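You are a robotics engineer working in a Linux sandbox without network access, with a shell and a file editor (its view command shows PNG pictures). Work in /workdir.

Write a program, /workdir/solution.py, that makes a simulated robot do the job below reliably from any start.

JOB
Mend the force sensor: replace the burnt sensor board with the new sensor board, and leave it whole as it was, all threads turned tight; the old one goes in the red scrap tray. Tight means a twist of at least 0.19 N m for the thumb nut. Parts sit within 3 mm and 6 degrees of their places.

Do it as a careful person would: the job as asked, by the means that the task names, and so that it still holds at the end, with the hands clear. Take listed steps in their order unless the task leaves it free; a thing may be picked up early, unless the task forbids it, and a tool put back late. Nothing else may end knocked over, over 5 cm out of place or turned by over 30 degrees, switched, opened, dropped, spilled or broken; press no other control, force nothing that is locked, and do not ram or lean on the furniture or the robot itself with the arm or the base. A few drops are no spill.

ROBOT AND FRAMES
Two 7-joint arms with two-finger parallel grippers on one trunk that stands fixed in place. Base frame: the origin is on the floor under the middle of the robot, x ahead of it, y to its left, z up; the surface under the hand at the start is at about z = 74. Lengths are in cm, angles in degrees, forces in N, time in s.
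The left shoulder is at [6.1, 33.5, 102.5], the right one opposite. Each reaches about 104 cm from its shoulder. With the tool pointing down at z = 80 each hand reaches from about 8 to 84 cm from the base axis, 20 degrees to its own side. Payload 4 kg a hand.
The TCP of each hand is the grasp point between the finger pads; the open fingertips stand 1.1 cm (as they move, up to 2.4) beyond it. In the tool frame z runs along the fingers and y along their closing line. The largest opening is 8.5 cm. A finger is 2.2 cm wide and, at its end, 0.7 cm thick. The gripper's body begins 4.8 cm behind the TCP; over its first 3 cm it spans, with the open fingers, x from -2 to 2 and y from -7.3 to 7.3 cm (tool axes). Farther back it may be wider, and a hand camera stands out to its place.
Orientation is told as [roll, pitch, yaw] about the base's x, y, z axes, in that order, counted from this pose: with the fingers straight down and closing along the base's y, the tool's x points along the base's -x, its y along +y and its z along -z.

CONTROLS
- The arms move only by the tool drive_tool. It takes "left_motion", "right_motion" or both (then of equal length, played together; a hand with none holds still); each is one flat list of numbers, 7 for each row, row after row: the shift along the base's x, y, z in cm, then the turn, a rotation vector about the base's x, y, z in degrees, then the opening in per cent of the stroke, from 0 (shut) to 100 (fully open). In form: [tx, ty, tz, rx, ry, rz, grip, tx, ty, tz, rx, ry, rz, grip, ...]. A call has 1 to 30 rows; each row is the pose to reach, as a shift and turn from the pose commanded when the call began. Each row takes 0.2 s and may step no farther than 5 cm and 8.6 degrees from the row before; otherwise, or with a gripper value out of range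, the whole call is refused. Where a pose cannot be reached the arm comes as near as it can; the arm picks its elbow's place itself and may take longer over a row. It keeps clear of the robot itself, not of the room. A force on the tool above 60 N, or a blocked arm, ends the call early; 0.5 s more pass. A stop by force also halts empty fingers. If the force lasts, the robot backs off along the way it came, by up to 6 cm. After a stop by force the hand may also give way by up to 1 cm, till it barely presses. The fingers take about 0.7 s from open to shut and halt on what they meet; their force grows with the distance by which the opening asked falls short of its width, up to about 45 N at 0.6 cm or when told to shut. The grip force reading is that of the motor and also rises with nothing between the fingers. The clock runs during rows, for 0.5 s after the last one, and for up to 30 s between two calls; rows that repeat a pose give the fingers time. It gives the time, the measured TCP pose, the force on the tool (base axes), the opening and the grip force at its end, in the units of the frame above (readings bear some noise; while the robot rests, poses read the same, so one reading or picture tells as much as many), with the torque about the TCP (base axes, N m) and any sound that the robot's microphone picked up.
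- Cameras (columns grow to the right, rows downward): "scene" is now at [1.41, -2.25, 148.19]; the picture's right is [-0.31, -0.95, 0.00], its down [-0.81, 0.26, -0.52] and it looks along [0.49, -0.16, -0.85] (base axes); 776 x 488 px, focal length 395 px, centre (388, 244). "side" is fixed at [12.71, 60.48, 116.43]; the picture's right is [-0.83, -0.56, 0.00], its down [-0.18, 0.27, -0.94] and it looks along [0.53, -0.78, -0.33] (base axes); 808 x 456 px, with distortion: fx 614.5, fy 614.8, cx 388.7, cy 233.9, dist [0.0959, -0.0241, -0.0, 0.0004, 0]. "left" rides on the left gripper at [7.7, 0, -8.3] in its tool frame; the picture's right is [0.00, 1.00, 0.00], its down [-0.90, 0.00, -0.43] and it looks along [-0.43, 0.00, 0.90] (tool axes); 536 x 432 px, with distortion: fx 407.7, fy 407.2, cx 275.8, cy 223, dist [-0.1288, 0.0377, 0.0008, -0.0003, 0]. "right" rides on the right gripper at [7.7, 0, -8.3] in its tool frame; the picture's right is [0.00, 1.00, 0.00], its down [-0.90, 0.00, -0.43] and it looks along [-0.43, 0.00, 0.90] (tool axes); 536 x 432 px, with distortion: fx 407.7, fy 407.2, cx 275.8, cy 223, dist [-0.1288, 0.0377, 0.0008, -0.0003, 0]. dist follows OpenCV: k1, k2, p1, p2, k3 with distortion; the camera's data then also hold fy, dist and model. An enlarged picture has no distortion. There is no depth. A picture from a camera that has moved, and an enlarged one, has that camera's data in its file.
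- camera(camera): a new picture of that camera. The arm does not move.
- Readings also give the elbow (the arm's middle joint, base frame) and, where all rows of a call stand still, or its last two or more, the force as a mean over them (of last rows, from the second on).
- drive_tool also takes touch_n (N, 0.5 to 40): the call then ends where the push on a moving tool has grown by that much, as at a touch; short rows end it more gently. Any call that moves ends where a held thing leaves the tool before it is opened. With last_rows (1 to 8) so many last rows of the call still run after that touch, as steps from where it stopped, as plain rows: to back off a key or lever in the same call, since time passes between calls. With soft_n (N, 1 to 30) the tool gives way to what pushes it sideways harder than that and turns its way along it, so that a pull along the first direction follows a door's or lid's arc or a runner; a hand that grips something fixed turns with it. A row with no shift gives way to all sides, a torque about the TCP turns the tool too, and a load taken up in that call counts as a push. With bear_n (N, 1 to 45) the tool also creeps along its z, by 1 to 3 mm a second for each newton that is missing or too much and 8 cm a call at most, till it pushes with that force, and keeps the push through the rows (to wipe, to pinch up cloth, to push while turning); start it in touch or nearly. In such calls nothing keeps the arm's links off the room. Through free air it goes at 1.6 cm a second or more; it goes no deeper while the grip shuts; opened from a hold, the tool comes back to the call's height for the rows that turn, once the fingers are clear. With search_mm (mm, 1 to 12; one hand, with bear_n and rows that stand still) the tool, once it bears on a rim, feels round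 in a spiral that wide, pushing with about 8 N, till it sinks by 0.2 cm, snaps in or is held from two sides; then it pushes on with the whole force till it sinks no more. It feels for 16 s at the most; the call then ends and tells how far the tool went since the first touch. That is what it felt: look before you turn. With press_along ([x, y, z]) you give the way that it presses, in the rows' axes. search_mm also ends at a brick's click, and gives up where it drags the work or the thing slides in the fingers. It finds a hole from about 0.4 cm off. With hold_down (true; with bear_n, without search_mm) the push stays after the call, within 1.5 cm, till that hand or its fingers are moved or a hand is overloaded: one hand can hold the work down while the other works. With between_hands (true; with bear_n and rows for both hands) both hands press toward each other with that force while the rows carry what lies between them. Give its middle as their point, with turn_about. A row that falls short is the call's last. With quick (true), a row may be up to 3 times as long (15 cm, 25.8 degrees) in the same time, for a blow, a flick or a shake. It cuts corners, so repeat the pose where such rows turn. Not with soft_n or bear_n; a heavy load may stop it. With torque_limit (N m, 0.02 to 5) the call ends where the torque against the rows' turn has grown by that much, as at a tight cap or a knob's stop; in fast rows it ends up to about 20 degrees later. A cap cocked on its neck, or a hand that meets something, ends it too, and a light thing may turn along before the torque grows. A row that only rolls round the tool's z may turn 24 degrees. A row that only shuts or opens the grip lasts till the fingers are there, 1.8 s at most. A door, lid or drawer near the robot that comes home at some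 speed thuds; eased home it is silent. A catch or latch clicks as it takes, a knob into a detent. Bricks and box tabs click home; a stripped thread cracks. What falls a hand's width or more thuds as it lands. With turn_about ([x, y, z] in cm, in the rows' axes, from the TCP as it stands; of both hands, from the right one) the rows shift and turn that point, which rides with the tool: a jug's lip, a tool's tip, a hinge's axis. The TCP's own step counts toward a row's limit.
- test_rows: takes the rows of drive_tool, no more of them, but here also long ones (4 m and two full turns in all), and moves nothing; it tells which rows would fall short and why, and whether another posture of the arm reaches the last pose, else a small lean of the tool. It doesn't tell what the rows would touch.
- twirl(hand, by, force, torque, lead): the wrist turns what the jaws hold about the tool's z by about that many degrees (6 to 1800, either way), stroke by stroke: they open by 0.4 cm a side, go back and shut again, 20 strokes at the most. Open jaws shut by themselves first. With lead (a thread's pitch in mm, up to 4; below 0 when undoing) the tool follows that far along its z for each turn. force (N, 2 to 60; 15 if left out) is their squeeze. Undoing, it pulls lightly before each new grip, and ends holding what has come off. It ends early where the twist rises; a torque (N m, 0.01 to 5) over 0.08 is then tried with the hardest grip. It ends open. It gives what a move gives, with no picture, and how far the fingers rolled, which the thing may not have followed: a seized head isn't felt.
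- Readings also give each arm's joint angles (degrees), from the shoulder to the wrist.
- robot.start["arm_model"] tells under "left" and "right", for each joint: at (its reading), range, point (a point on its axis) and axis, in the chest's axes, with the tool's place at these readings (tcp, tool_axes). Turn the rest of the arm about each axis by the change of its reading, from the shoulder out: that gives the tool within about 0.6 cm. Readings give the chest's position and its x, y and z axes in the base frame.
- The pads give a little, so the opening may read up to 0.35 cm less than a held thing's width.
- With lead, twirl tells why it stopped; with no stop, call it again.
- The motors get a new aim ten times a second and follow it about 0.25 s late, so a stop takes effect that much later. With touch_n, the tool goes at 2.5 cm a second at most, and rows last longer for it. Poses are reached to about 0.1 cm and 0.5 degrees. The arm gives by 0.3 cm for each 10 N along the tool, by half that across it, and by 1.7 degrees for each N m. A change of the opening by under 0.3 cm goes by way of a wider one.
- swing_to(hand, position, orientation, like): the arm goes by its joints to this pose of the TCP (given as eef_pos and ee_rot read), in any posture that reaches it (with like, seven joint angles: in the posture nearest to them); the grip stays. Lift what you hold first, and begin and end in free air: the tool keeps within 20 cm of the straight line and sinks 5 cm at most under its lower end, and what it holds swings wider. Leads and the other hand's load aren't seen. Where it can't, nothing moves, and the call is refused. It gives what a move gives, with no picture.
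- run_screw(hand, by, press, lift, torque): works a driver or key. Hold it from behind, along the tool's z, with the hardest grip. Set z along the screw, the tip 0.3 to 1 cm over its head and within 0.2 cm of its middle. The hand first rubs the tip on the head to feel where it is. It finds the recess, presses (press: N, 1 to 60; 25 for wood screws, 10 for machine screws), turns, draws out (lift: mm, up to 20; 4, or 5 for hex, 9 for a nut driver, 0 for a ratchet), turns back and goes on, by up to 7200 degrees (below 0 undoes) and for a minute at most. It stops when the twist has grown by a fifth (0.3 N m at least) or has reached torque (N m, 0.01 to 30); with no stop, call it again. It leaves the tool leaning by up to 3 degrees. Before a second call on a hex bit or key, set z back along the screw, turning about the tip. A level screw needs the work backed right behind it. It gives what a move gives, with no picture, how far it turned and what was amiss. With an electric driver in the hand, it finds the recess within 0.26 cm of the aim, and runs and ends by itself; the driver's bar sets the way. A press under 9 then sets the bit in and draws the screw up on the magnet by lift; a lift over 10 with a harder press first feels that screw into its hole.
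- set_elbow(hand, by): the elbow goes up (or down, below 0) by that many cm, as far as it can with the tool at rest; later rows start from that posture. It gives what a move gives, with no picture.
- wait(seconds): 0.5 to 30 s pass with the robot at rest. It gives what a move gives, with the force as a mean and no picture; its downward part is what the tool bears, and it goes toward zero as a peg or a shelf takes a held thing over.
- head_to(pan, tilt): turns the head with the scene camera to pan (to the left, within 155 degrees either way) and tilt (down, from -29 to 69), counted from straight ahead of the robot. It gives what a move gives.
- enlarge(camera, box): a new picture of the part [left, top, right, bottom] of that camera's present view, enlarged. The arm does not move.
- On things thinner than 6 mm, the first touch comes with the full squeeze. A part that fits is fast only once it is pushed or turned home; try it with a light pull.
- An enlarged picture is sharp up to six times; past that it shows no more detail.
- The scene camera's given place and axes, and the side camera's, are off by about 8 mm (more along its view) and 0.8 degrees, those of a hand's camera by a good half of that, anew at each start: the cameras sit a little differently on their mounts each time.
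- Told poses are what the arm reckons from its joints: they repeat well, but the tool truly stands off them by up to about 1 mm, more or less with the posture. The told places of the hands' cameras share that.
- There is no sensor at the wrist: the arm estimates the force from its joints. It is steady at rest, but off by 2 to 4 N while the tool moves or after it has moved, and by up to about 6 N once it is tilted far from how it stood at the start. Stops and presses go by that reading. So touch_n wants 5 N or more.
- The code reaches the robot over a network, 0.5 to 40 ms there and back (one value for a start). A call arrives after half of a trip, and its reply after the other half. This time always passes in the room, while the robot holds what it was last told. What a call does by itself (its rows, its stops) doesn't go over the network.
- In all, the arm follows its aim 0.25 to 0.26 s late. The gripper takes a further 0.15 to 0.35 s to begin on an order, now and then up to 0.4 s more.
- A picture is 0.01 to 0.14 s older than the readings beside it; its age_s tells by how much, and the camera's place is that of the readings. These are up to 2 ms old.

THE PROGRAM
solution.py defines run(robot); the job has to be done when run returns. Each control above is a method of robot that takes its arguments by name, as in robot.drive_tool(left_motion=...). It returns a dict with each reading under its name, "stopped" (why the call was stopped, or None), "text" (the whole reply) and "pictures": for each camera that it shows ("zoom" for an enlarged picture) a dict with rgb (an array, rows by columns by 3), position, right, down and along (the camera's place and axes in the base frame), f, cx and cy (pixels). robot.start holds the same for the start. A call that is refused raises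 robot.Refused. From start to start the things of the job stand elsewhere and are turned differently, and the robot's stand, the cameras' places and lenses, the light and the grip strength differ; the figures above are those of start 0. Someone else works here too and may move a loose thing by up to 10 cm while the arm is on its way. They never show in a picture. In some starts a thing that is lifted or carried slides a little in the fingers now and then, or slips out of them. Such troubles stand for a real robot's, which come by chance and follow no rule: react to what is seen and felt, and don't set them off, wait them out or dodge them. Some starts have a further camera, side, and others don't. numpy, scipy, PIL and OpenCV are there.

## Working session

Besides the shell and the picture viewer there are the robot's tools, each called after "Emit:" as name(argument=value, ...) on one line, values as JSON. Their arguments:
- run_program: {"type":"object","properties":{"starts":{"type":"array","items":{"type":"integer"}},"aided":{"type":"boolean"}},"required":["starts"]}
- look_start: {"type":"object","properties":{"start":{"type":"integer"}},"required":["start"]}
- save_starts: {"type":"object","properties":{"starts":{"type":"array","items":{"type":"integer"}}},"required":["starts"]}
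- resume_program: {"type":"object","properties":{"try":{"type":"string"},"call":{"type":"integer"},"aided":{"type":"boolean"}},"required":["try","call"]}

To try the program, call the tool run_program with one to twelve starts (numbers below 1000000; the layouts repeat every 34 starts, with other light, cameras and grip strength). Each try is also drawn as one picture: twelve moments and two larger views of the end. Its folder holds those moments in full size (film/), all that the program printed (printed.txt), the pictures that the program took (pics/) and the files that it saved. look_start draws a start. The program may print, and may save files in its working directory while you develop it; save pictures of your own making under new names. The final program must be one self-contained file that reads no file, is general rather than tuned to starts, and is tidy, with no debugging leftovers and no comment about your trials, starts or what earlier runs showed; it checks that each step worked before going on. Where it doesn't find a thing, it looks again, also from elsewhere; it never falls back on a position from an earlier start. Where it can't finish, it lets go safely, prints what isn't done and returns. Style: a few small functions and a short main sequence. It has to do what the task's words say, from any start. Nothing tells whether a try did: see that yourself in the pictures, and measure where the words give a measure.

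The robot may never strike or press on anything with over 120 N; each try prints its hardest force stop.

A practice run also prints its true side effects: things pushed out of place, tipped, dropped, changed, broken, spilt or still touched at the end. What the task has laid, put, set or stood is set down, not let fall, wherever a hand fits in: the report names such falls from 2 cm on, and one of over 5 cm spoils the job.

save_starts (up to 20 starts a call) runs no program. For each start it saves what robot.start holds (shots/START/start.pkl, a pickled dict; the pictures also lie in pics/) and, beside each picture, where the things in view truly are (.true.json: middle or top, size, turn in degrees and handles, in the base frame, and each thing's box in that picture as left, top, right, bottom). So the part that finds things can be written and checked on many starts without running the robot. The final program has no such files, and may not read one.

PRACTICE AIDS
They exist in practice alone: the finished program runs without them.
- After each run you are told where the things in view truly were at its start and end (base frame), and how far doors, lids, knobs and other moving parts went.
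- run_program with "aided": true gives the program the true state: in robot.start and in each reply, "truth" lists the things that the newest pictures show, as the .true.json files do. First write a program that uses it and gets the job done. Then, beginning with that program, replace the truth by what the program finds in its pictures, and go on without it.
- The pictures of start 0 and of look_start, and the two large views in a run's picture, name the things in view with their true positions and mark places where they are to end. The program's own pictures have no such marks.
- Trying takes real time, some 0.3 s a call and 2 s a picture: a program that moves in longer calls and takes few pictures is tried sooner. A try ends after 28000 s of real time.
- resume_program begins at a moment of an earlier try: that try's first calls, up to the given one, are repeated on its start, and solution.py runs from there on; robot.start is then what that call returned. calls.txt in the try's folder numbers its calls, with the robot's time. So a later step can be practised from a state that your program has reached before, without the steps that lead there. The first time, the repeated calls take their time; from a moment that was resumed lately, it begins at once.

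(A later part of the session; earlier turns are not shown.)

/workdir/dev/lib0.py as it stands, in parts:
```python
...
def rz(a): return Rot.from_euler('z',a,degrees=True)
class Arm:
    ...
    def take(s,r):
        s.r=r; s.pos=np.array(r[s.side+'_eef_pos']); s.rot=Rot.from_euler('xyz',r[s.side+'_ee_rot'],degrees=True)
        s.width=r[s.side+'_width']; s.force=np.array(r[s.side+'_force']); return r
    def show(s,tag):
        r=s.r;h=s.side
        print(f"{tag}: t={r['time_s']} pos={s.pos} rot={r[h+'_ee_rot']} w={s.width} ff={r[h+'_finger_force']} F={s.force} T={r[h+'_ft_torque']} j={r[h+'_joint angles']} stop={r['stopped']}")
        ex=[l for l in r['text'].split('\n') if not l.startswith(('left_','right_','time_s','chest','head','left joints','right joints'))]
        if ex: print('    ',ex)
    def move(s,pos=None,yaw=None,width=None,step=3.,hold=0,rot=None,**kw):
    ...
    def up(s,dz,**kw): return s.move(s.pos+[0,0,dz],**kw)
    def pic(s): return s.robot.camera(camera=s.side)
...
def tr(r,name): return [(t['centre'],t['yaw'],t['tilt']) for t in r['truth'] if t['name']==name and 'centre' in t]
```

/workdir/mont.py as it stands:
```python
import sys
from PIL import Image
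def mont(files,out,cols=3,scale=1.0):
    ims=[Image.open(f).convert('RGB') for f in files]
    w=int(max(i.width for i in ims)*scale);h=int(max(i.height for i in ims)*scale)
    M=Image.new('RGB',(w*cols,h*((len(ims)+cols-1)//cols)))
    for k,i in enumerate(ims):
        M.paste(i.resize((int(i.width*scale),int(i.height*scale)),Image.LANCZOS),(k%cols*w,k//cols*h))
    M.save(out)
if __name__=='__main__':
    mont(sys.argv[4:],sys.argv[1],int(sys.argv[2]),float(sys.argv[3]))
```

View /workdir/v/a.png

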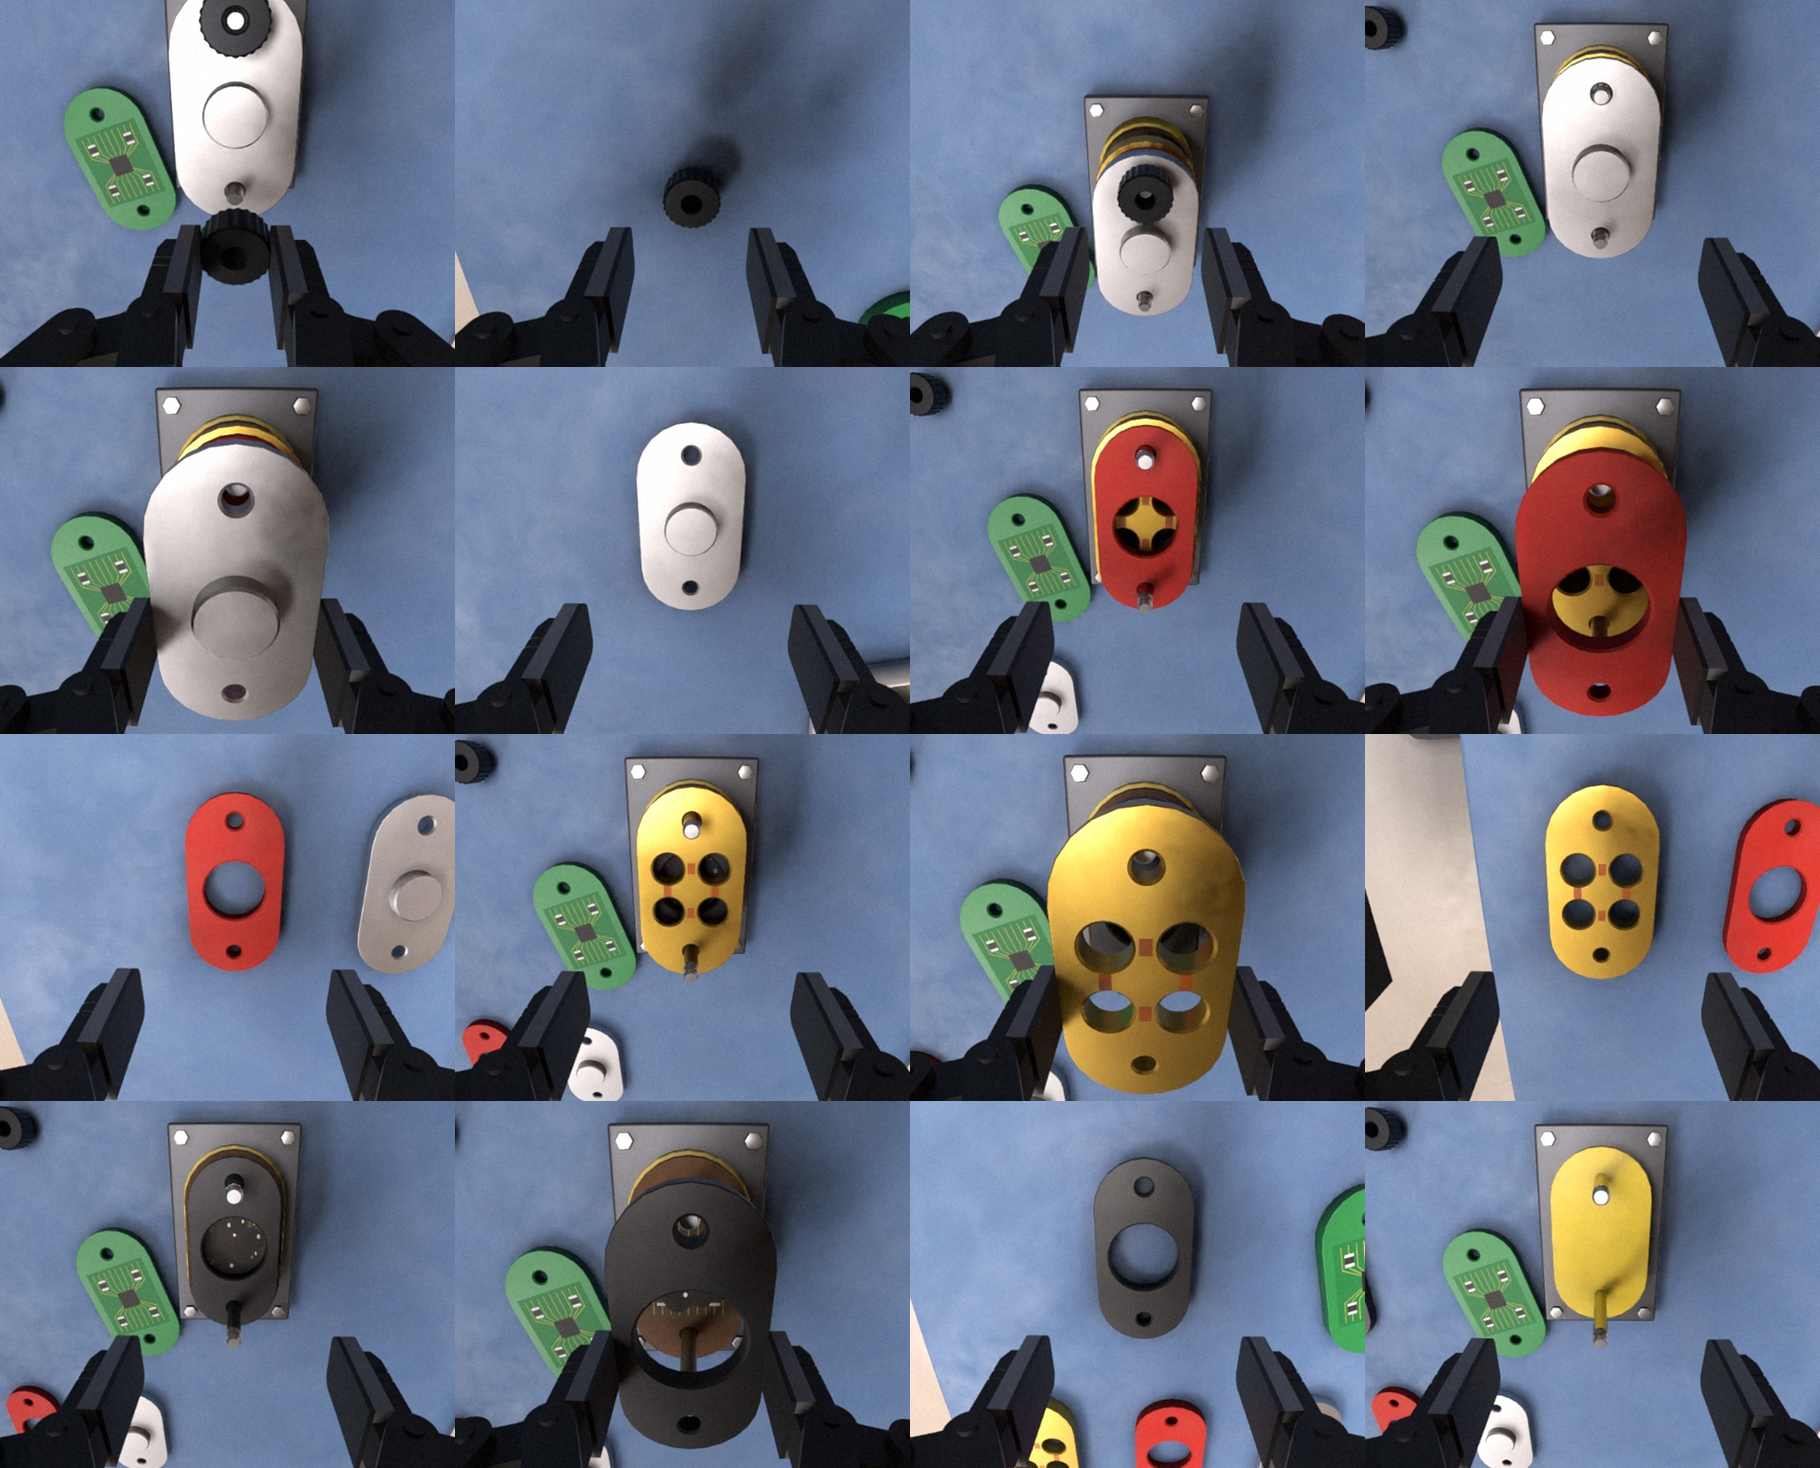

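View /workdir/v/b.png

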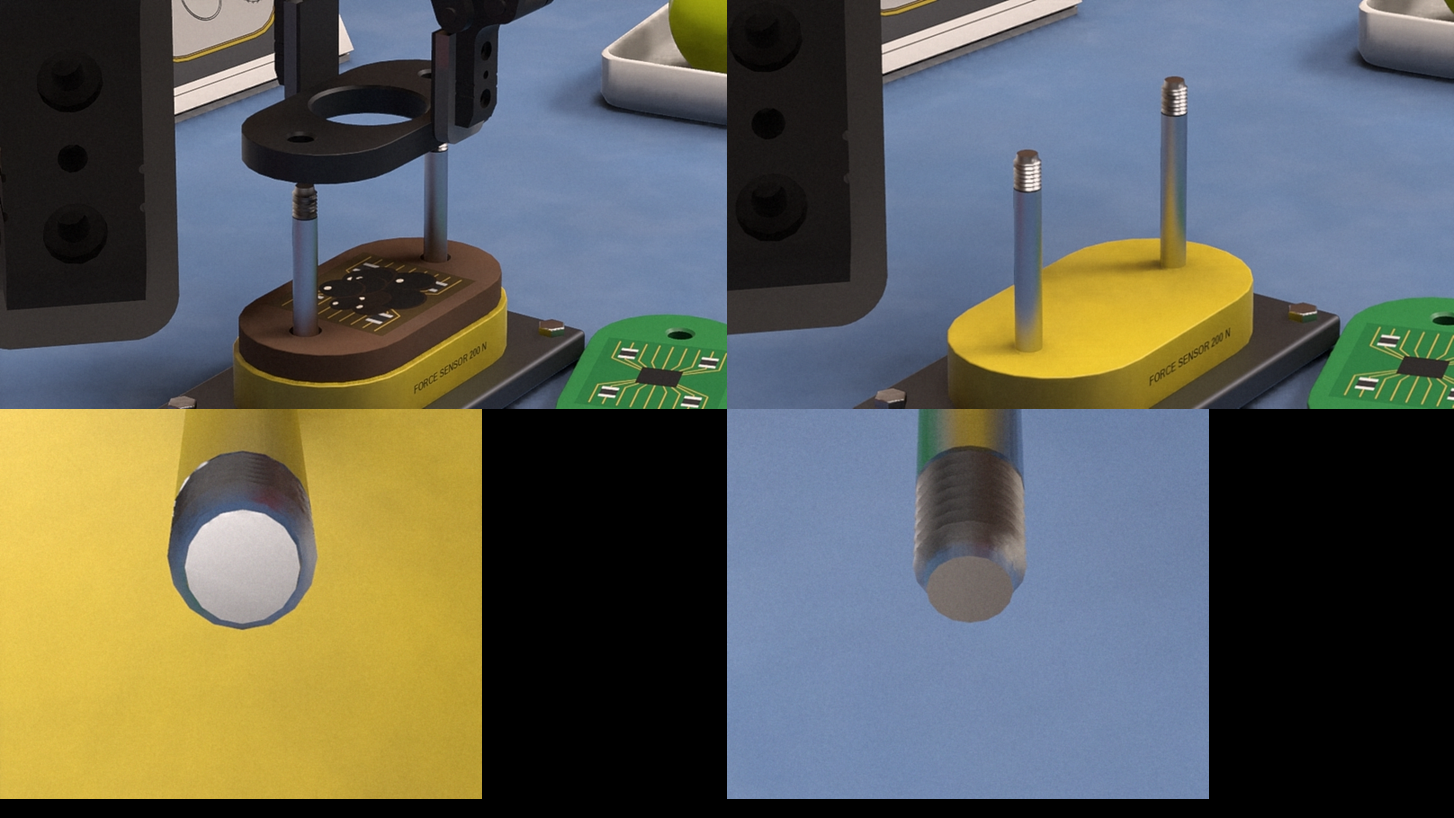

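```bash
cd /workdir && cat > dev/e3.py <<'E'
def roll(a,deg,dz=0,**kw):
    n=int(np.ceil(abs(deg)/23.5)); z=a.rot.apply([0,0,-1]); rows=[]
    for k in range(1,n+1): rows+=[0,0,dz*k/n,*(z*deg*k/n),a.grip]
    return a.take(a.robot.drive_tool(right_motion=[float(v) for v in rows],**kw))
def run(robot):
    a=Arm(robot,'right'); a.grip=0
    nut=lambda: print(tr(robot.camera(camera='right'),'thumb nut'))
    a.up(1); a.move([64.58,-18.8,87.5],yaw=20); a.show('above'); nut()
    a.move([64.58,-18.8,85.8],step=.1,touch_n=5); a.show('touch'); nut()
    roll(a,310,bear_n=5); a.show('start thread'); nut()
    a.up(.5,step=.1,touch_n=6); a.show('pull'); nut()
    for k in range(7):
        a.move(width=3.5); a.show('open')
        roll(a,-((20-a.rot.as_euler('xyz',degrees=True)[2])%360)); a.show('back')
        a.move([64.5,-18.8,85.7],yaw=20)
        a.move(width=2.3); a.show('shut')
        r=roll(a,310,dz=-.11,torque_limit=.35); a.show('stroke'); nut()
        if r['stopped'] or k==4: break
    a.move(width=3.5)
    roll(a,-((-90-a.rot.as_euler('xyz',degrees=True)[2])%360)); a.move([64.5,-18.8,85.6],yaw=-90)
    for k in range(3):
        r=a.take(robot.twirl(hand='right',by=900,lead=1.25,torque=.3)); a.show('twirl'); nut()
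        if r['stopped']: break
    r=a.take(robot.twirl(hand='right',by=90,lead=1.25,torque=.3)); a.show('twirl'); nut()
    a.up(5)
E
cat dev/lib0.py dev/e3.py > solution.py
```

```text
(no output)
```

Emit:
resume_program(try="runs/005_start0", call=42, aided=true)

```text
start 0: the program ran to its end; ended at 448 s after 47 calls; force stops 0; side effects: none; picture: runs/007_start0/film.png
truly, at the start (base frame, cm): new sensor board middle [56.5, -20.3, 74.5], turned 108.0 degrees; spacer frame middle [64.5, -15.0, 78.5], turned -90.0 degrees; measuring cross middle [64.5, -15.0, 79.6], turned -90.0 degrees; dust seal middle [64.5, -15.0, 80.6], turned -90.0 degrees; tool plate middle [64.5, -15.0, 82.0], turned -90.0 degrees; thumb nut middle [64.5, -11.2, 83.0], turned -90.0 degrees; thumb nut middle [64.5, -18.8, 83.0], turned -90.0 degrees; burnt sensor board middle [64.5, -15.0, 77.5], turned -90.0 degrees; red scrap tray top [76.0, 15.0, 74.4], turned -90.0 degrees; sensor housing middle [64.5, -15.0, 78.5], turned -90.0 degrees; tennis ball middle [69.4, -50.8, 77.7], turned -82.0 degrees
truly, at the end (base frame, cm): new sensor board middle [56.5, -20.3, 74.5], turned 108.0 degrees; spacer frame middle [64.5, -15.0, 78.5], turned -90.0 degrees; measuring cross middle [64.5, -15.0, 79.6], turned -90.0 degrees; dust seal middle [64.5, -15.0, 80.6], turned -90.0 degrees; tool plate middle [64.5, -15.0, 82.0], turned -90.0 degrees; thumb nut middle [64.5, -11.2, 83.0], turned -90.0 degrees; thumb nut middle [64.5, -18.8, 83.0], turned -111.0 degrees; burnt sensor board middle [64.5, -15.0, 77.5], turned -90.0 degrees; red scrap tray top [76.0, 15.0, 74.4], turned -90.0 degrees; sensor housing middle [64.5, -15.0, 78.5], turned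 -90.0 degrees; leaflet middle [97.7, -24.8, 87.3], turned -96.0 degrees; tennis ball middle [69.4, -50.8, 77.7], turned -82.0 degrees; white dish middle [69.4, -50.8, 75.2], turned -82.0 degrees; red scrap tray middle [76.0, 15.0, 75.5], turned -90.0 degrees
.0 F=[0.7 1.2 0. ] T=[-0.14, 0.05, -0.04] j=[38.4, 58.8, 58.1, 67.4, -47.7, 77.5, -95.2] stop=None
[([64.5, -11.2, 83.0], -90.0, 0), ([64.5, -18.8, 83.3], -132.0, 0)]
open: t=369.1 pos=[ 64.51 -18.84  85.6 ] rot=[0.0, 0.5, 69.9] w=3.49 ff=0.1 F=[ 0.9  1.3 -0.3] T=[-0.18, 0.04, 0.14] j=[38.4, 58.7, 58.0, 67.3, -47.5, 77.5, -95.3] stop=None
back: t=374.4 pos=[ 64.58 -18.8   85.49] rot=[-0.3, 0.0, 20.1] w=3.49 ff=0.0 F=[-0.2 -1.1  1.7] T=[0.15, -0.08, 0.14] j=[-13.0, 72.1, -80.9, 64.7, 70.2, 89.9, 149.9] stop=None
shut: t=376.2 pos=[ 64.5  -18.82  85.75] rot=[-0.3, 0.2, 20.0] w=2.48 ff=7.2 F=[ 1.7 -2.3  1. ] T=[0.24, 0.03, 0.23] j=[-12.9, 71.8, -80.8, 64.5, 69.9, 90.1, 149.9] stop=None
stroke: t=381.3 pos=[ 64.51 -18.79  85.74] rot=[0.0, 0.3, 69.6] w=2.39 ff=5.0 F=[ 1.7 -1.2  3.2] T=[-0.09, -0.24, 0.2] j=[41.2, 62.8, 68.5, 67.5, -56.2, 82.8, -91.6] stop=None
[([64.5, -11.2, 83.0], -90.0, 0), ([64.5, -18.8, 83.2], -87.0, 0)]
open: t=382.4 pos=[ 64.47 -18.76  85.64] rot=[0.0, 0.3, 69.9] w=3.49 ff=0.2 F=[-0.6 -0.1  4.1] T=[-0.01, 0.05, 0.11] j=[41.2, 62.8, 68.4, 67.7, -56.2, 82.5, -91.2] stop=None
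back: t=387.5 pos=[ 64.42 -18.85  85.64] rot=[-0.1, 0.3, 20.3] w=3.49 ff=0.0 F=[ 0.7 -2.6  1.3] T=[0.49, -0.02, 0.07] j=[-13.0, 72.0, -80.9, 64.5, 69.9, 90.1, 150.2] stop=None
shut: t=389.4 pos=[ 64.56 -18.81  85.72] rot=[0.2, 0.0, 19.7] w=2.48 ff=6.8 F=[ 0.4 -2.4  1.1] T=[0.21, -0.05, 0.2] j=[-13.1, 71.9, -80.9, 64.5, 69.7, 89.8, 149.8] stop=None
stroke: t=394.4 pos=[ 64.53 -18.77  85.71] rot=[-0.2, -0.5, 69.5] w=2.39 ff=4.8 F=[-0.5 -4.5  2. ] T=[0.3, 0.0, 0.06] j=[40.8, 61.7, 66.7, 68.4, -55.4, 81.1, -91.5] stop=None
[([64.5, -11.2, 83.0], -90.0, 0), ([64.5, -18.8, 83.1], -43.0, 0)]
twirl: t=434.0 pos=[ 64.53 -18.85  85.62] rot=[0.3, -0.4, 51.8] w=3.93 ff=0.0 F=[-0.2 -3.1  0.8] T=[0.35, -0.05, 0.21] j=[18.7, 49.0, 11.4, 66.9, -10.1, 64.9, -135.1] stop=the twist at the wrist rose to the torque asked for
     ['fingers rolled: 414.0', 'strokes: 4', 'stopped: the twist at the wrist rose to the torque asked for']
[([64.5, -11.2, 83.0], -90.0, 0), ([64.5, -18.8, 83.0], -106.0, 0)]
twirl: t=446.4 pos=[ 64.53 -18.85  85.63] rot=[0.3, -0.5, 47.1] w=3.59 ff=0.1 F=[ 0.8 -0.7  2.2] T=[0.19, 0.03, 0.22] j=[19.4, 49.0, 12.9, 67.1, -11.3, 64.8, -139.0] stop=the twist at the wrist rose to the torque asked for
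     ['fingers rolled: 2.0', 'strokes: 2', 'stopped: the twist at the wrist rose to the torque asked for']
[([64.5, -11.2, 83.0], -90.0, 0), ([64.5, -18.8, 83.0], -111.0, 0)]
```

```bash
cd /workdir; d=$(ls -d runs/* | tail -1); echo $d; cat $d/printed.txt | grep -v '\["stopped in row' | sed 's/ j=\[.*, \([-0-9.]*\)\] stop/ j7=\1 stop/' | cut -c1-230 | head -32
```

```text
runs/007_start0
above: t=313.1 pos=[ 64.63 -18.8   87.54] rot=[0.0, 0.0, 19.8] w=2.6 ff=44.9 F=[0.4 0.  1.4] T=[-0.01, -0.05, 0.19] j7=165.4 stop=None
[([64.5, -11.2, 83.0], -90.0, 0), ([64.6, -18.8, 85.0], 17.0, 1)]
touch: t=316.6 pos=[ 64.57 -18.81  86.4 ] rot=[-0.1, 0.1, 19.8] w=2.6 ff=44.4 F=[0.2 0.4 2.5] T=[-0.1, 0.07, 0.06] j7=165.0 stop=stopped in row 14 (right hand): the force on the tool changed by as much as was asked; the commanded 
[([64.5, -11.2, 83.0], -90.0, 0), ([64.5, -18.8, 83.8], 16.0, 5)]
start thread: t=325.2 pos=[ 64.51 -18.86  86.23] rot=[0.1, -0.1, 69.6] w=2.6 ff=44.8 F=[-0.7 -2.9  3.7] T=[0.08, 0.12, 0.17] j7=-108.4 stop=None
[([64.5, -11.2, 83.0], -90.0, 0), ([64.5, -18.8, 83.7], 65.0, 0)]
pull: t=327.1 pos=[ 64.51 -18.85  86.23] rot=[0.1, 0.0, 69.9] w=2.6 ff=45.5 F=[-0.2 -3.1 -0.3] T=[-0.04, 0.15, 0.15] j7=-108.3 stop=stopped in row 5 (right hand): the force on the tool changed by as much as was asked; the commande
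[([64.5, -11.2, 83.0], -90.0, 0), ([64.5, -18.8, 83.7], 65.0, 0)]
open: t=328.2 pos=[ 64.57 -18.76  86.27] rot=[0.0, -0.1, 69.9] w=3.49 ff=0.0 F=[-0.3 -1.8  1.9] T=[0.18, 0.03, 0.12] j7=-108.3 stop=None
back: t=333.6 pos=[ 64.65 -18.82  86.25] rot=[0.3, 0.2, 20.1] w=3.49 ff=0.0 F=[-0.5 -0.7  1. ] T=[0.23, -0.2, 0.09] j7=151.0 stop=None
shut: t=335.5 pos=[ 64.49 -18.82  85.7 ] rot=[-0.3, -0.3, 20.1] w=2.6 ff=17.2 F=[ 2.1 -0.9 -0.7] T=[0.09, -0.12, 0.14] j7=149.8 stop=None
stroke: t=340.6 pos=[ 64.47 -18.86  85.58] rot=[-0.3, 0.0, 69.9] w=2.6 ff=16.7 F=[ 0.5 -2.1  2.6] T=[-0.02, -0.23, 0.05] j7=-94.1 stop=None
[([64.5, -11.2, 83.0], -90.0, 0), ([64.5, -18.8, 83.6], 117.0, 0)]
open: t=341.8 pos=[ 64.41 -18.72  85.57] rot=[-0.3, 0.1, 70.1] w=3.53 ff=0.0 F=[-1.1 -0.5  2.8] T=[0.01, -0.21, 0.08] j7=-94.1 stop=None
back: t=346.8 pos=[ 64.45 -18.81  85.69] rot=[-0.2, 0.0, 20.1] w=3.53 ff=0.0 F=[ 0.9 -1.7  1.2] T=[0.17, -0.01, -0.01] j7=151.4 stop=None
shut: t=348.7 pos=[ 64.51 -18.82  85.64] rot=[0.0, -0.3, 19.9] w=2.56 ff=15.7 F=[ 3.  -2.5  0.3] T=[0.17, 0.06, 0.05] j7=151.1 stop=None
stroke: t=355.1 pos=[ 64.5  -18.78  85.55] rot=[-0.4, 0.0, 69.7] w=2.39 ff=4.7 F=[-1.3 -0.9  2.3] T=[-0.17, -0.17, 0.05] j7=-91.5 stop=None
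[([64.5, -11.2, 83.0], -90.0, 0), ([64.5, -18.8, 83.5], -177.0, 0)]
open: t=356.0 pos=[ 64.49 -18.79  85.44] rot=[-0.3, 0.0, 69.8] w=3.49 ff=0.0 F=[-0.2  0.3  1.5] T=[-0.04, 0.09, 0.15] j7=-91.5 stop=None
back: t=361.0 pos=[ 64.46 -18.76  85.52] rot=[0.2, -0.3, 20.2] w=3.49 ff=0.0 F=[-0.3 -1.2 -1.2] T=[0.25, -0.1, -0.05] j7=151.0 stop=None
shut: t=362.9 pos=[ 64.55 -18.8   85.71] rot=[-0.3, 0.1, 19.8] w=2.48 ff=7.4 F=[ 1.4 -1.6 -0.3] T=[-0.08, 0.17, 0.16] j7=150.9 stop=None
stroke: t=368.0 pos=[ 64.5  -18.85  85.59] rot=[0.0, 0.4, 69.8] w=2.39 ff=4.0 F=[0.7 1.2 0. ] T=[-0.14, 0.05, -0.04] j7=-95.2 stop=None
[([64.5, -11.2, 83.0], -90.0, 0), ([64.5, -18.8, 83.3], -132.0, 0)]
open: t=369.1 pos=[ 64.51 -18.84  85.6 ] rot=[0.0, 0.5, 69.9] w=3.49 ff=0.1 F=[ 0.9  1.3 -0.3] T=[-0.18, 0.04, 0.14] j7=-95.3 stop=None
back: t=374.4 pos=[ 64.58 -18.8   85.49] rot=[-0.3, 0.0, 20.1] w=3.49 ff=0.0 F=[-0.2 -1.1  1.7] T=[0.15, -0.08, 0.14] j7=149.9 stop=None
shut: t=376.2 pos=[ 64.5  -18.82  85.75] rot=[-0.3, 0.2, 20.0] w=2.48 ff=7.2 F=[ 1.7 -2.3  1. ] T=[0.24, 0.03, 0.23] j7=149.9 stop=None
stroke: t=381.3 pos=[ 64.51 -18.79  85.74] rot=[0.0, 0.3, 69.6] w=2.39 ff=5.0 F=[ 1.7 -1.2  3.2] T=[-0.09, -0.24, 0.2] j7=-91.6 stop=None
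[([64.5, -11.2, 83.0], -90.0, 0), ([64.5, -18.8, 83.2], -87.0, 0)]
open: t=382.4 pos=[ 64.47 -18.76  85.64] rot=[0.0, 0.3, 69.9] w=3.49 ff=0.2 F=[-0.6 -0.1  4.1] T=[-0.01, 0.05, 0.11] j7=-91.2 stop=None
back: t=387.5 pos=[ 64.42 -18.85  85.64] rot=[-0.1, 0.3, 20.3] w=3.49 ff=0.0 F=[ 0.7 -2.6  1.3] T=[0.49, -0.02, 0.07] j7=150.2 stop=None
shut: t=389.4 pos=[ 64.56 -18.81  85.72] rot=[0.2, 0.0, 19.7] w=2.48 ff=6.8 F=[ 0.4 -2.4  1.1] T=[0.21, -0.05, 0.2] j7=149.8 stop=None
stroke: t=394.4 pos=[ 64.53 -18.77  85.71] rot=[-0.2, -0.5, 69.5] w=2.39 ff=4.8 F=[-0.5 -4.5  2. ] T=[0.3, 0.0, 0.06] j7=-91.5 stop=None
```

```bash
cd /workdir && cat > dev/e4.py <<'E'
def run(robot):
    s=robot.start
    H=np.array(tr(s,'sensor housing')[0][0]); B,byaw,_=tr(s,'new sensor board')[0]
    A={h:Arm(robot,h) for h in('left','right')}
    mot={}
    for h,sg in(('left',1),('right',-1)):
        d=np.array([36,sg*46,102])-A[h].pos
        mot[h+'_motion']=[float(v) for k in range(1,13) for v in [*(d*k/12),0,0,sg*90*k/12,100]]
    r=robot.drive_tool(**mot)
    for a in A.values(): a.take(r)
    robot.head_to(pan=-5,tilt=54); robot.camera(camera='scene')
    sg=1 if H[1]>-1 else -1
    a=A['left' if sg>0 else 'right']
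    def view(X,yaw,z,back=1.0):
        a.move(np.r_[X[:2],z]+rz(yaw).apply([back,0,0]),yaw=yaw,step=4.5); a.pic()
        print(a.pos,a.r[a.side+'_joint angles'],a.r['stopped'])
    view(H,0,96,-6)
    view(H,sg*15,89)
    view(H,sg*195,89)
    view(H,sg*90,88)
    view(np.array(B),sg*90,88)
E
cat dev/lib0.py dev/e4.py > solution.py
```

```text
(no output)
```

Emit:
run_program(starts=[1,3,7,14,19,23], aided=true)

```text
start 1: the program ran to its end; ended at 18 s after 13 calls; force stops 0; side effects: none; picture: runs/008_start1/film.png
truly, at the start (base frame, cm): new sensor board middle [62.2, -21.7, 74.5], turned 172.0 degrees; spacer frame middle [69.5, -5.0, 78.5], turned -90.0 degrees; measuring cross middle [69.5, -5.0, 79.6], turned -90.0 degrees; dust seal middle [69.5, -5.0, 80.6], turned -90.0 degrees; tool plate middle [69.5, -5.0, 82.0], turned -90.0 degrees; thumb nut middle [69.5, -1.2, 83.0], turned -90.0 degrees; thumb nut middle [69.5, -8.8, 83.0], turned -90.0 degrees; burnt sensor board middle [69.5, -5.0, 77.5], turned -90.0 degrees; red scrap tray top [81.0, 25.0, 74.4], turned -90.0 degrees; tennis ball middle [76.7, -38.5, 77.7], turned -116.0 degrees; white dish middle [76.7, -38.5, 75.2], turned -116.0 degrees; sensor housing middle [69.5, -5.0, 78.5], turned -90.0 degrees; red scrap tray middle [81.0, 25.0, 75.5], turned -90.0 degrees
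truly, at the end (base frame, cm): new sensor board middle [62.2, -21.7, 74.5], turned 172.0 degrees; spacer frame middle [69.5, -5.0, 78.5], turned -90.0 degrees; measuring cross middle [69.5, -5.0, 79.6], turned -90.0 degrees; dust seal middle [69.5, -5.0, 80.6], turned -90.0 degrees; tool plate middle [69.5, -5.0, 82.0], turned -90.0 degrees; thumb nut middle [69.5, -1.2, 83.0], turned -90.0 degrees; thumb nut middle [69.5, -8.8, 83.0], turned -90.0 degrees; burnt sensor board middle [69.5, -5.0, 77.5], turned -90.0 degrees; red scrap tray top [81.0, 25.0, 74.4], turned -90.0 degrees; sensor housing middle [69.5, -5.0, 78.5], turned -90.0 degrees; tennis ball middle [76.7, -38.5, 77.7], turned -116.0 degrees; white dish middle [76.7, -38.5, 75.2], turned -116.0 degrees; leaflet middle [102.0, -22.2, 87.3], turned -87.0 degrees
[63.55 -5.06 96.05] [11.0, 58.4, -53.3, 41.9, 43.1, 92.8, 136.5] None
[70.47 -5.21 88.89] [17.2, 71.1, -47.4, 19.6, 44.4, 95.2, 133.7] None
[69.84 -5.06 88.98] [14.4, 76.4, -87.7, 23.0, 82.4, 101.7, 175.3] None
[69.57 -6.06 87.97] [11.3, 76.1, -84.1, 29.0, 78.2, 99.4, 49.4] None
[ 62.16 -22.74  88.05] [-19.8, 73.0, -90.2, 71.8, 74.1, 95.3, 37.1] None

start 3: the program ran to its end; ended at 21 s after 13 calls; force stops 0; side effects: none; picture: runs/008_start3/film.png
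truly, at the start (base frame, cm): new sensor board middle [51.2, -23.6, 74.5], turned -80.0 degrees; spacer frame middle [54.5, 5.0, 78.5], turned -90.0 degrees; measuring cross middle [54.5, 5.0, 79.6], turned -90.0 degrees; dust seal middle [54.5, 5.0, 80.6], turned -90.0 degrees; tool plate middle [54.5, 5.0, 82.0], turned -90.0 degrees; thumb nut middle [54.5, 8.8, 83.0], turned -90.0 degrees; thumb nut middle [54.5, 1.2, 83.0], turned -90.0 degrees; burnt sensor board middle [54.5, 5.0, 77.5], turned -90.0 degrees; red scrap tray top [66.0, 35.0, 74.4], turned -90.0 degrees; tennis ball middle [63.6, -26.7, 77.7], turned -58.0 degrees; sensor housing middle [54.5, 5.0, 78.5], turned -90.0 degrees; white dish middle [63.6, -26.7, 75.2], turned -58.0 degrees; red scrap tray middle [66.0, 35.0, 75.5], turned -90.0 degrees; leaflet middle [87.7, -5.2, 87.3], turned -91.0 degrees
truly, at the end (base frame, cm): new sensor board middle [51.2, -23.6, 74.5], turned -80.0 degrees; spacer frame middle [54.5, 5.0, 78.5], turned -90.0 degrees; measuring cross middle [54.5, 5.0, 79.6], turned -90.0 degrees; dust seal middle [54.5, 5.0, 80.6], turned -90.0 degrees; tool plate middle [54.5, 5.0, 82.0], turned -90.0 degrees; thumb nut middle [54.5, 8.8, 83.0], turned -90.0 degrees; thumb nut middle [54.5, 1.2, 83.0], turned -90.0 degrees; burnt sensor board middle [54.5, 5.0, 77.5], turned -90.0 degrees; red scrap tray top [66.0, 35.0, 74.4], turned -90.0 degrees; tennis ball middle [63.6, -26.7, 77.7], turned -58.0 degrees; white dish middle [63.6, -26.7, 75.2], turned -58.0 degrees; sensor housing middle [54.5, 5.0, 78.5], turned -90.0 degrees; leaflet middle [87.7, -5.2, 87.3], turned -91.0 degrees
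[48.67  5.08 96.03] [2.3, 44.8, -60.8, 78.6, 38.8, 79.1, 116.9] None
[55.45  5.22 88.99] [4.5, 53.5, -54.0, 72.2, 42.7, 74.4, 107.5] None
[54.49  5.04 89.  ] [2.4, 85.5, -114.1, 73.6, 92.3, 114.4, 175.4] None
[54.42  5.98 87.94] [-2.4, 67.6, -82.2, 75.2, 66.2, 88.9, 19.1] None
[ 51.26 -22.63  88.05] [51.0, 77.8, -71.5, 1.1, 71.3, 101.7, 38.0] None

start 7: the program ran to its end; ended at 20 s after 13 calls; force stops 0; side effects: none; picture: runs/008_start7/film.png
truly, at the start (base frame, cm): new sensor board middle [46.1, -21.8, 74.5], turned -100.0 degrees; spacer frame middle [54.5, -10.0, 78.5], turned -90.0 degrees; measuring cross middle [54.5, -10.0, 79.6], turned -90.0 degrees; dust seal middle [54.5, -10.0, 80.6], turned -90.0 degrees; tool plate middle [54.5, -10.0, 82.0], turned -90.0 degrees; thumb nut middle [54.5, -6.2, 83.0], turned -90.0 degrees; thumb nut middle [54.5, -13.8, 83.0], turned -90.0 degrees; burnt sensor board middle [54.5, -10.0, 77.5], turned -90.0 degrees; red scrap tray top [66.0, 20.0, 74.4], turned -90.0 degrees; tennis ball middle [56.5, -46.2, 77.7], turned -107.0 degrees; white dish middle [56.5, -46.2, 75.2], turned -107.0 degrees; sensor housing middle [54.5, -10.0, 78.5], turned -90.0 degrees; leaflet middle [76.3, -14.2, 87.3], turned -83.0 degrees; red scrap tray middle [66.0, 20.0, 75.5], turned -90.0 degrees
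truly, at the end (base frame, cm): new sensor board middle [46.1, -21.8, 74.5], turned -100.0 degrees; spacer frame middle [54.5, -10.0, 78.5], turned -90.0 degrees; measuring cross middle [54.5, -10.0, 79.6], turned -90.0 degrees; dust seal middle [54.5, -10.0, 80.6], turned -90.0 degrees; tool plate middle [54.5, -10.0, 82.0], turned -90.0 degrees; thumb nut middle [54.5, -6.2, 83.0], turned -90.0 degrees; thumb nut middle [54.5, -13.8, 83.0], turned -90.0 degrees; burnt sensor board middle [54.5, -10.0, 77.5], turned -90.0 degrees; red scrap tray top [66.0, 20.0, 74.4], turned -90.0 degrees; sensor housing middle [54.5, -10.0, 78.5], turned -90.0 degrees; tennis ball middle [56.5, -46.2, 77.7], turned -107.0 degrees; white dish middle [56.5, -46.2, 75.2], turned -107.0 degrees; leaflet middle [76.3, -14.2, 87.3], turned -83.0 degrees
[ 48.54 -10.06  96.09] [-8.2, 46.8, -71.4, 84.3, 44.3, 80.9, 115.3] None
[ 55.5  -10.25  88.93] [-4.8, 55.4, -63.0, 77.1, 48.7, 76.3, 106.6] None
[54.37 -9.92 89.01] [-3.3, 87.6, -117.6, 79.8, 92.6, 117.2, 175.1] None
[ 54.54 -11.04  87.96] [-9.8, 65.8, -81.8, 81.0, 64.7, 86.1, 21.2] None
[ 46.05 -22.82  88.01] [-30.6, 61.7, -88.8, 105.6, 62.9, 81.5, 17.2] None

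start 14: the program ran to its end; ended at 19 s after 13 calls; force stops 0; side effects: none; picture: runs/008_start14/film.png
truly, at the start (base frame, cm): new sensor board middle [74.6, -8.3, 74.5], turned -177.0 degrees; spacer frame middle [64.5, -10.0, 78.5], turned -90.0 degrees; measuring cross middle [64.5, -10.0, 79.6], turned -90.0 degrees; dust seal middle [64.5, -10.0, 80.6], turned -90.0 degrees; tool plate middle [64.5, -10.0, 82.0], turned -90.0 degrees; thumb nut middle [64.5, -6.2, 83.0], turned -90.0 degrees; thumb nut middle [64.5, -13.8, 83.0], turned -90.0 degrees; burnt sensor board middle [64.5, -10.0, 77.5], turned -90.0 degrees; red scrap tray top [76.0, 20.0, 74.4], turned -90.0 degrees; sensor housing middle [64.5, -10.0, 78.5], turned -90.0 degrees; red scrap tray middle [76.0, 20.0, 75.5], turned -90.0 degrees; tennis ball middle [76.8, -45.7, 77.7], turned -105.0 degrees
truly, at the end (base frame, cm): new sensor board middle [74.6, -8.3, 74.5], turned -177.0 degrees; spacer frame middle [64.5, -10.0, 78.5], turned -90.0 degrees; measuring cross middle [64.5, -10.0, 79.6], turned -90.0 degrees; dust seal middle [64.5, -10.0, 80.6], turned -90.0 degrees; tool plate middle [64.5, -10.0, 82.0], turned -90.0 degrees; thumb nut middle [64.5, -6.2, 83.0], turned -90.0 degrees; thumb nut middle [64.5, -13.8, 83.0], turned -90.0 degrees; burnt sensor board middle [64.5, -10.0, 77.5], turned -90.0 degrees; red scrap tray top [76.0, 20.0, 74.4], turned -90.0 degrees; sensor housing middle [64.5, -10.0, 78.5], turned -90.0 degrees; leaflet middle [95.8, -9.2, 87.3], turned -92.0 degrees; red scrap tray middle [76.0, 20.0, 75.5], turned -90.0 degrees; tennis ball middle [76.8, -45.7, 77.7], turned -105.0 degrees; white dish middle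 [76.8, -45.7, 75.2], turned -105.0 degrees
[58.53 -9.96 96.  ] [0.5, 50.0, -55.1, 63.7, 39.6, 83.8, 132.0] None
[ 65.53 -10.26  89.07] [4.6, 60.3, -48.3, 50.6, 40.5, 82.7, 124.7] None
[63.5  -9.72 89.  ] [16.1, 51.0, -13.7, 57.3, 10.9, 73.2, -43.2] None
[ 64.54 -11.05  87.92] [6.5, 55.7, -35.8, 56.8, 30.1, 75.3, 53.3] None
[73.73 -9.51 87.97] [18.6, 76.8, -31.7, 2.1, 31.4, 101.2, 69.9] None

start 19: the program ran to its end; ended at 19 s after 13 calls; force stops 0; side effects: none; picture: runs/008_start19/film.png
truly, at the start (base frame, cm): new sensor board middle [74.5, 6.2, 74.5], turned -57.0 degrees; spacer frame middle [64.5, 5.0, 78.5], turned -90.0 degrees; measuring cross middle [64.5, 5.0, 79.6], turned -90.0 degrees; dust seal middle [64.5, 5.0, 80.6], turned -90.0 degrees; tool plate middle [64.5, 5.0, 82.0], turned -90.0 degrees; thumb nut middle [64.5, 8.8, 83.0], turned -90.0 degrees; thumb nut middle [64.5, 1.2, 83.0], turned -90.0 degrees; burnt sensor board middle [64.5, 5.0, 77.5], turned -90.0 degrees; red scrap tray top [76.0, 35.0, 74.4], turned -90.0 degrees; sensor housing middle [64.5, 5.0, 78.5], turned -90.0 degrees; tennis ball middle [77.1, -30.0, 77.7], turned -124.0 degrees; white dish middle [77.1, -30.0, 75.2], turned -124.0 degrees
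truly, at the end (base frame, cm): new sensor board middle [74.5, 6.2, 74.5], turned -57.0 degrees; spacer frame middle [64.5, 5.0, 78.5], turned -90.0 degrees; measuring cross middle [64.5, 5.0, 79.6], turned -90.0 degrees; dust seal middle [64.5, 5.0, 80.6], turned -90.0 degrees; tool plate middle [64.5, 5.0, 82.0], turned -90.0 degrees; thumb nut middle [64.5, 8.8, 83.0], turned -90.0 degrees; thumb nut middle [64.5, 1.2, 83.0], turned -90.0 degrees; burnt sensor board middle [64.5, 5.0, 77.5], turned -90.0 degrees; red scrap tray top [76.0, 35.0, 74.4], turned -90.0 degrees; sensor housing middle [64.5, 5.0, 78.5], turned -90.0 degrees; leaflet middle [94.7, 0.1, 87.3], turned -91.0 degrees; red scrap tray middle [76.0, 35.0, 75.5], turned -90.0 degrees; tennis ball middle [77.1, -30.0, 77.7], turned -124.0 degrees; white dish middle [77.1, -30.0, 75.2], turned -124.0 degrees
[58.59  5.07 96.1 ] [8.8, 50.6, -48.4, 57.4, 35.6, 84.6, 132.0] None
[65.4   5.19 89.02] [12.3, 61.5, -42.3, 43.8, 36.2, 84.2, 124.9] None
[64.75  5.03 88.89] [6.1, 76.9, -94.4, 46.3, 83.3, 102.0, 175.3] None
[64.53  5.97 88.03] [4.1, 75.2, -88.2, 49.4, 77.6, 98.2, 35.4] None
[72.85  7.08 87.9 ] [20.4, 77.9, -81.6, 3.4, 80.7, 101.5, 66.4] None

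start 23: the program ran to its end; ended at 18 s after 13 calls; force stops 0; side effects: none; picture: runs/008_start23/film.png
truly, at the start (base frame, cm): new sensor board middle [45.5, -28.6, 74.5], turned 26.0 degrees; spacer frame middle [54.5, -15.0, 78.5], turned -90.0 degrees; measuring cross middle [54.5, -15.0, 79.6], turned -90.0 degrees; dust seal middle [54.5, -15.0, 80.6], turned -90.0 degrees; tool plate middle [54.5, -15.0, 82.0], turned -90.0 degrees; thumb nut middle [54.5, -11.2, 83.0], turned -90.0 degrees; thumb nut middle [54.5, -18.8, 83.0], turned -90.0 degrees; burnt sensor board middle [54.5, -15.0, 77.5], turned -90.0 degrees; red scrap tray top [66.0, 15.0, 74.4], turned -90.0 degrees; tennis ball middle [55.1, -49.8, 77.7], turned -96.0 degrees; white dish middle [55.1, -49.8, 75.2], turned -96.0 degrees; sensor housing middle [54.5, -15.0, 78.5], turned -90.0 degrees; red scrap tray middle [66.0, 15.0, 75.5], turned -90.0 degrees
truly, at the end (base frame, cm): new sensor board middle [45.5, -28.6, 74.5], turned 26.0 degrees; spacer frame middle [54.5, -15.0, 78.5], turned -90.0 degrees; measuring cross middle [54.5, -15.0, 79.6], turned -90.0 degrees; dust seal middle [54.5, -15.0, 80.6], turned -90.0 degrees; tool plate middle [54.5, -15.0, 82.0], turned -90.0 degrees; thumb nut middle [54.5, -11.2, 83.0], turned -90.0 degrees; thumb nut middle [54.5, -18.8, 83.0], turned -90.0 degrees; burnt sensor board middle [54.5, -15.0, 77.5], turned -90.0 degrees; red scrap tray top [66.0, 15.0, 74.4], turned -90.0 degrees; sensor housing middle [54.5, -15.0, 78.5], turned -90.0 degrees; tennis ball middle [55.1, -49.8, 77.7], turned -96.0 degrees; white dish middle [55.1, -49.8, 75.2], turned -96.0 degrees; leaflet middle [87.1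, -25.4, 87.3], turned -90.0 degrees
[ 48.46 -14.96  96.  ] [66.5, 63.2, 104.6, 92.0, -61.7, 102.3, -147.7] None
[ 55.48 -15.3   88.97] [57.6, 71.5, 98.5, 85.0, -72.0, 99.7, -164.6] None
[ 53.61 -14.72  89.04] [58.8, 54.7, 75.8, 88.4, -53.7, 79.5, 6.6] None
[ 54.5  -16.03  87.99] [48.6, 44.5, 51.9, 88.0, -37.1, 65.9, 100.8] None
[ 45.37 -29.58  88.03] [43.7, 32.1, 56.4, 112.0, -33.6, 53.7, 119.5] None
```

```bash
cd /workdir; ls runs
```

```text
003_start0
004_start0
005_start0
006_start0
007_start0
008_start1
008_start14
008_start19
008_start23
008_start3
008_start7
```

```bash
cd /workdir && python3 -c "
import pickle
for s in range(34):
    d=pickle.load(open(f'shots/{s}/start.pkl','rb')); print(s,d['left_joint angles'][6],d['right_joint angles'][6],end=' | ')
"; F=""; for s in 1 3 7 14 19 23; do F="$F $(ls runs/008_start$s/pics/0{05,09,11,13}_*.png)"; done; python3 mont.py v/a.png 4 0.6 $F; python3 mont.py v/b.png 3 0.75 runs/008*/pics/003_scene.png
```

```text
0 143.6 144.1 | 1 147.1 149.4 | 2 143.8 147.3 | 3 143.6 141.0 | 4 145.5 139.9 | 5 148.3 141.9 | 6 145.8 141.1 | 7 140.9 137.1 | 8 143.3 142.2 | 9 139.3 138.5 | 10 142.5 144.7 | 11 152.9 142.3 | 12 142.6 140.6 | 13 138.6 134.5 | 14 150.8 142.0 | 15 148.1 139.5 | 16 154.7 142.4 | 17 142.4 145.1 | 18 156.3 145.7 | 19 157.3 143.4 | 20 142.5 141.7 | 21 147.6 140.0 | 22 144.8 139.0 | 23 142.3 -135.7 | 24 142.3 139.7 | 25 138.1 142.6 | 26 136.7 -153.3 | 27 149.4 141.5 | 28 158.7 144.2 | 29 141.3 136.0 | 30 141.8 144.9 | 31 150.0 142.5 | 32 145.7 141.7 | 33 148.3 143.0 | ls: cannot access 'runs/008_start1/pics/009_*.png': No such file or directory
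ls: cannot access 'runs/008_start1/pics/011_*.png': No such file or directory
ls: cannot access 'runs/008_start1/pics/013_*.png': No such file or directory
ls: cannot access 'runs/008_start3/pics/009_*.png': No such file or directory
ls: cannot access 'runs/008_start3/pics/011_*.png': No such file or directory
ls: cannot access 'runs/008_start7/pics/009_*.png': No such file or directory
ls: cannot access 'runs/008_start7/pics/011_*.png': No such file or directory
ls: cannot access 'runs/008_start7/pics/013_*.png': No such file or directory
ls: cannot access 'runs/008_start14/pics/009_*.png': No such file or directory
ls: cannot access 'runs/008_start14/pics/011_*.png': No such file or directory
ls: cannot access 'runs/008_start14/pics/013_*.png': No such file or directory
ls: cannot access 'runs/008_start19/pics/009_*.png': No such file or directory
ls: cannot access 'runs/008_start19/pics/011_*.png': No such file or directory
ls: cannot access 'runs/008_start19/pics/013_*.png': No such file or directory
ls: cannot access 'runs/008_start23/pics/009_*.png': No such file or directory
ls: cannot access 'runs/008_start23/pics/011_*.png': No such file or directory
ls: cannot access 'runs/008_start23/pics/013_*.png': No such file or directory
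```

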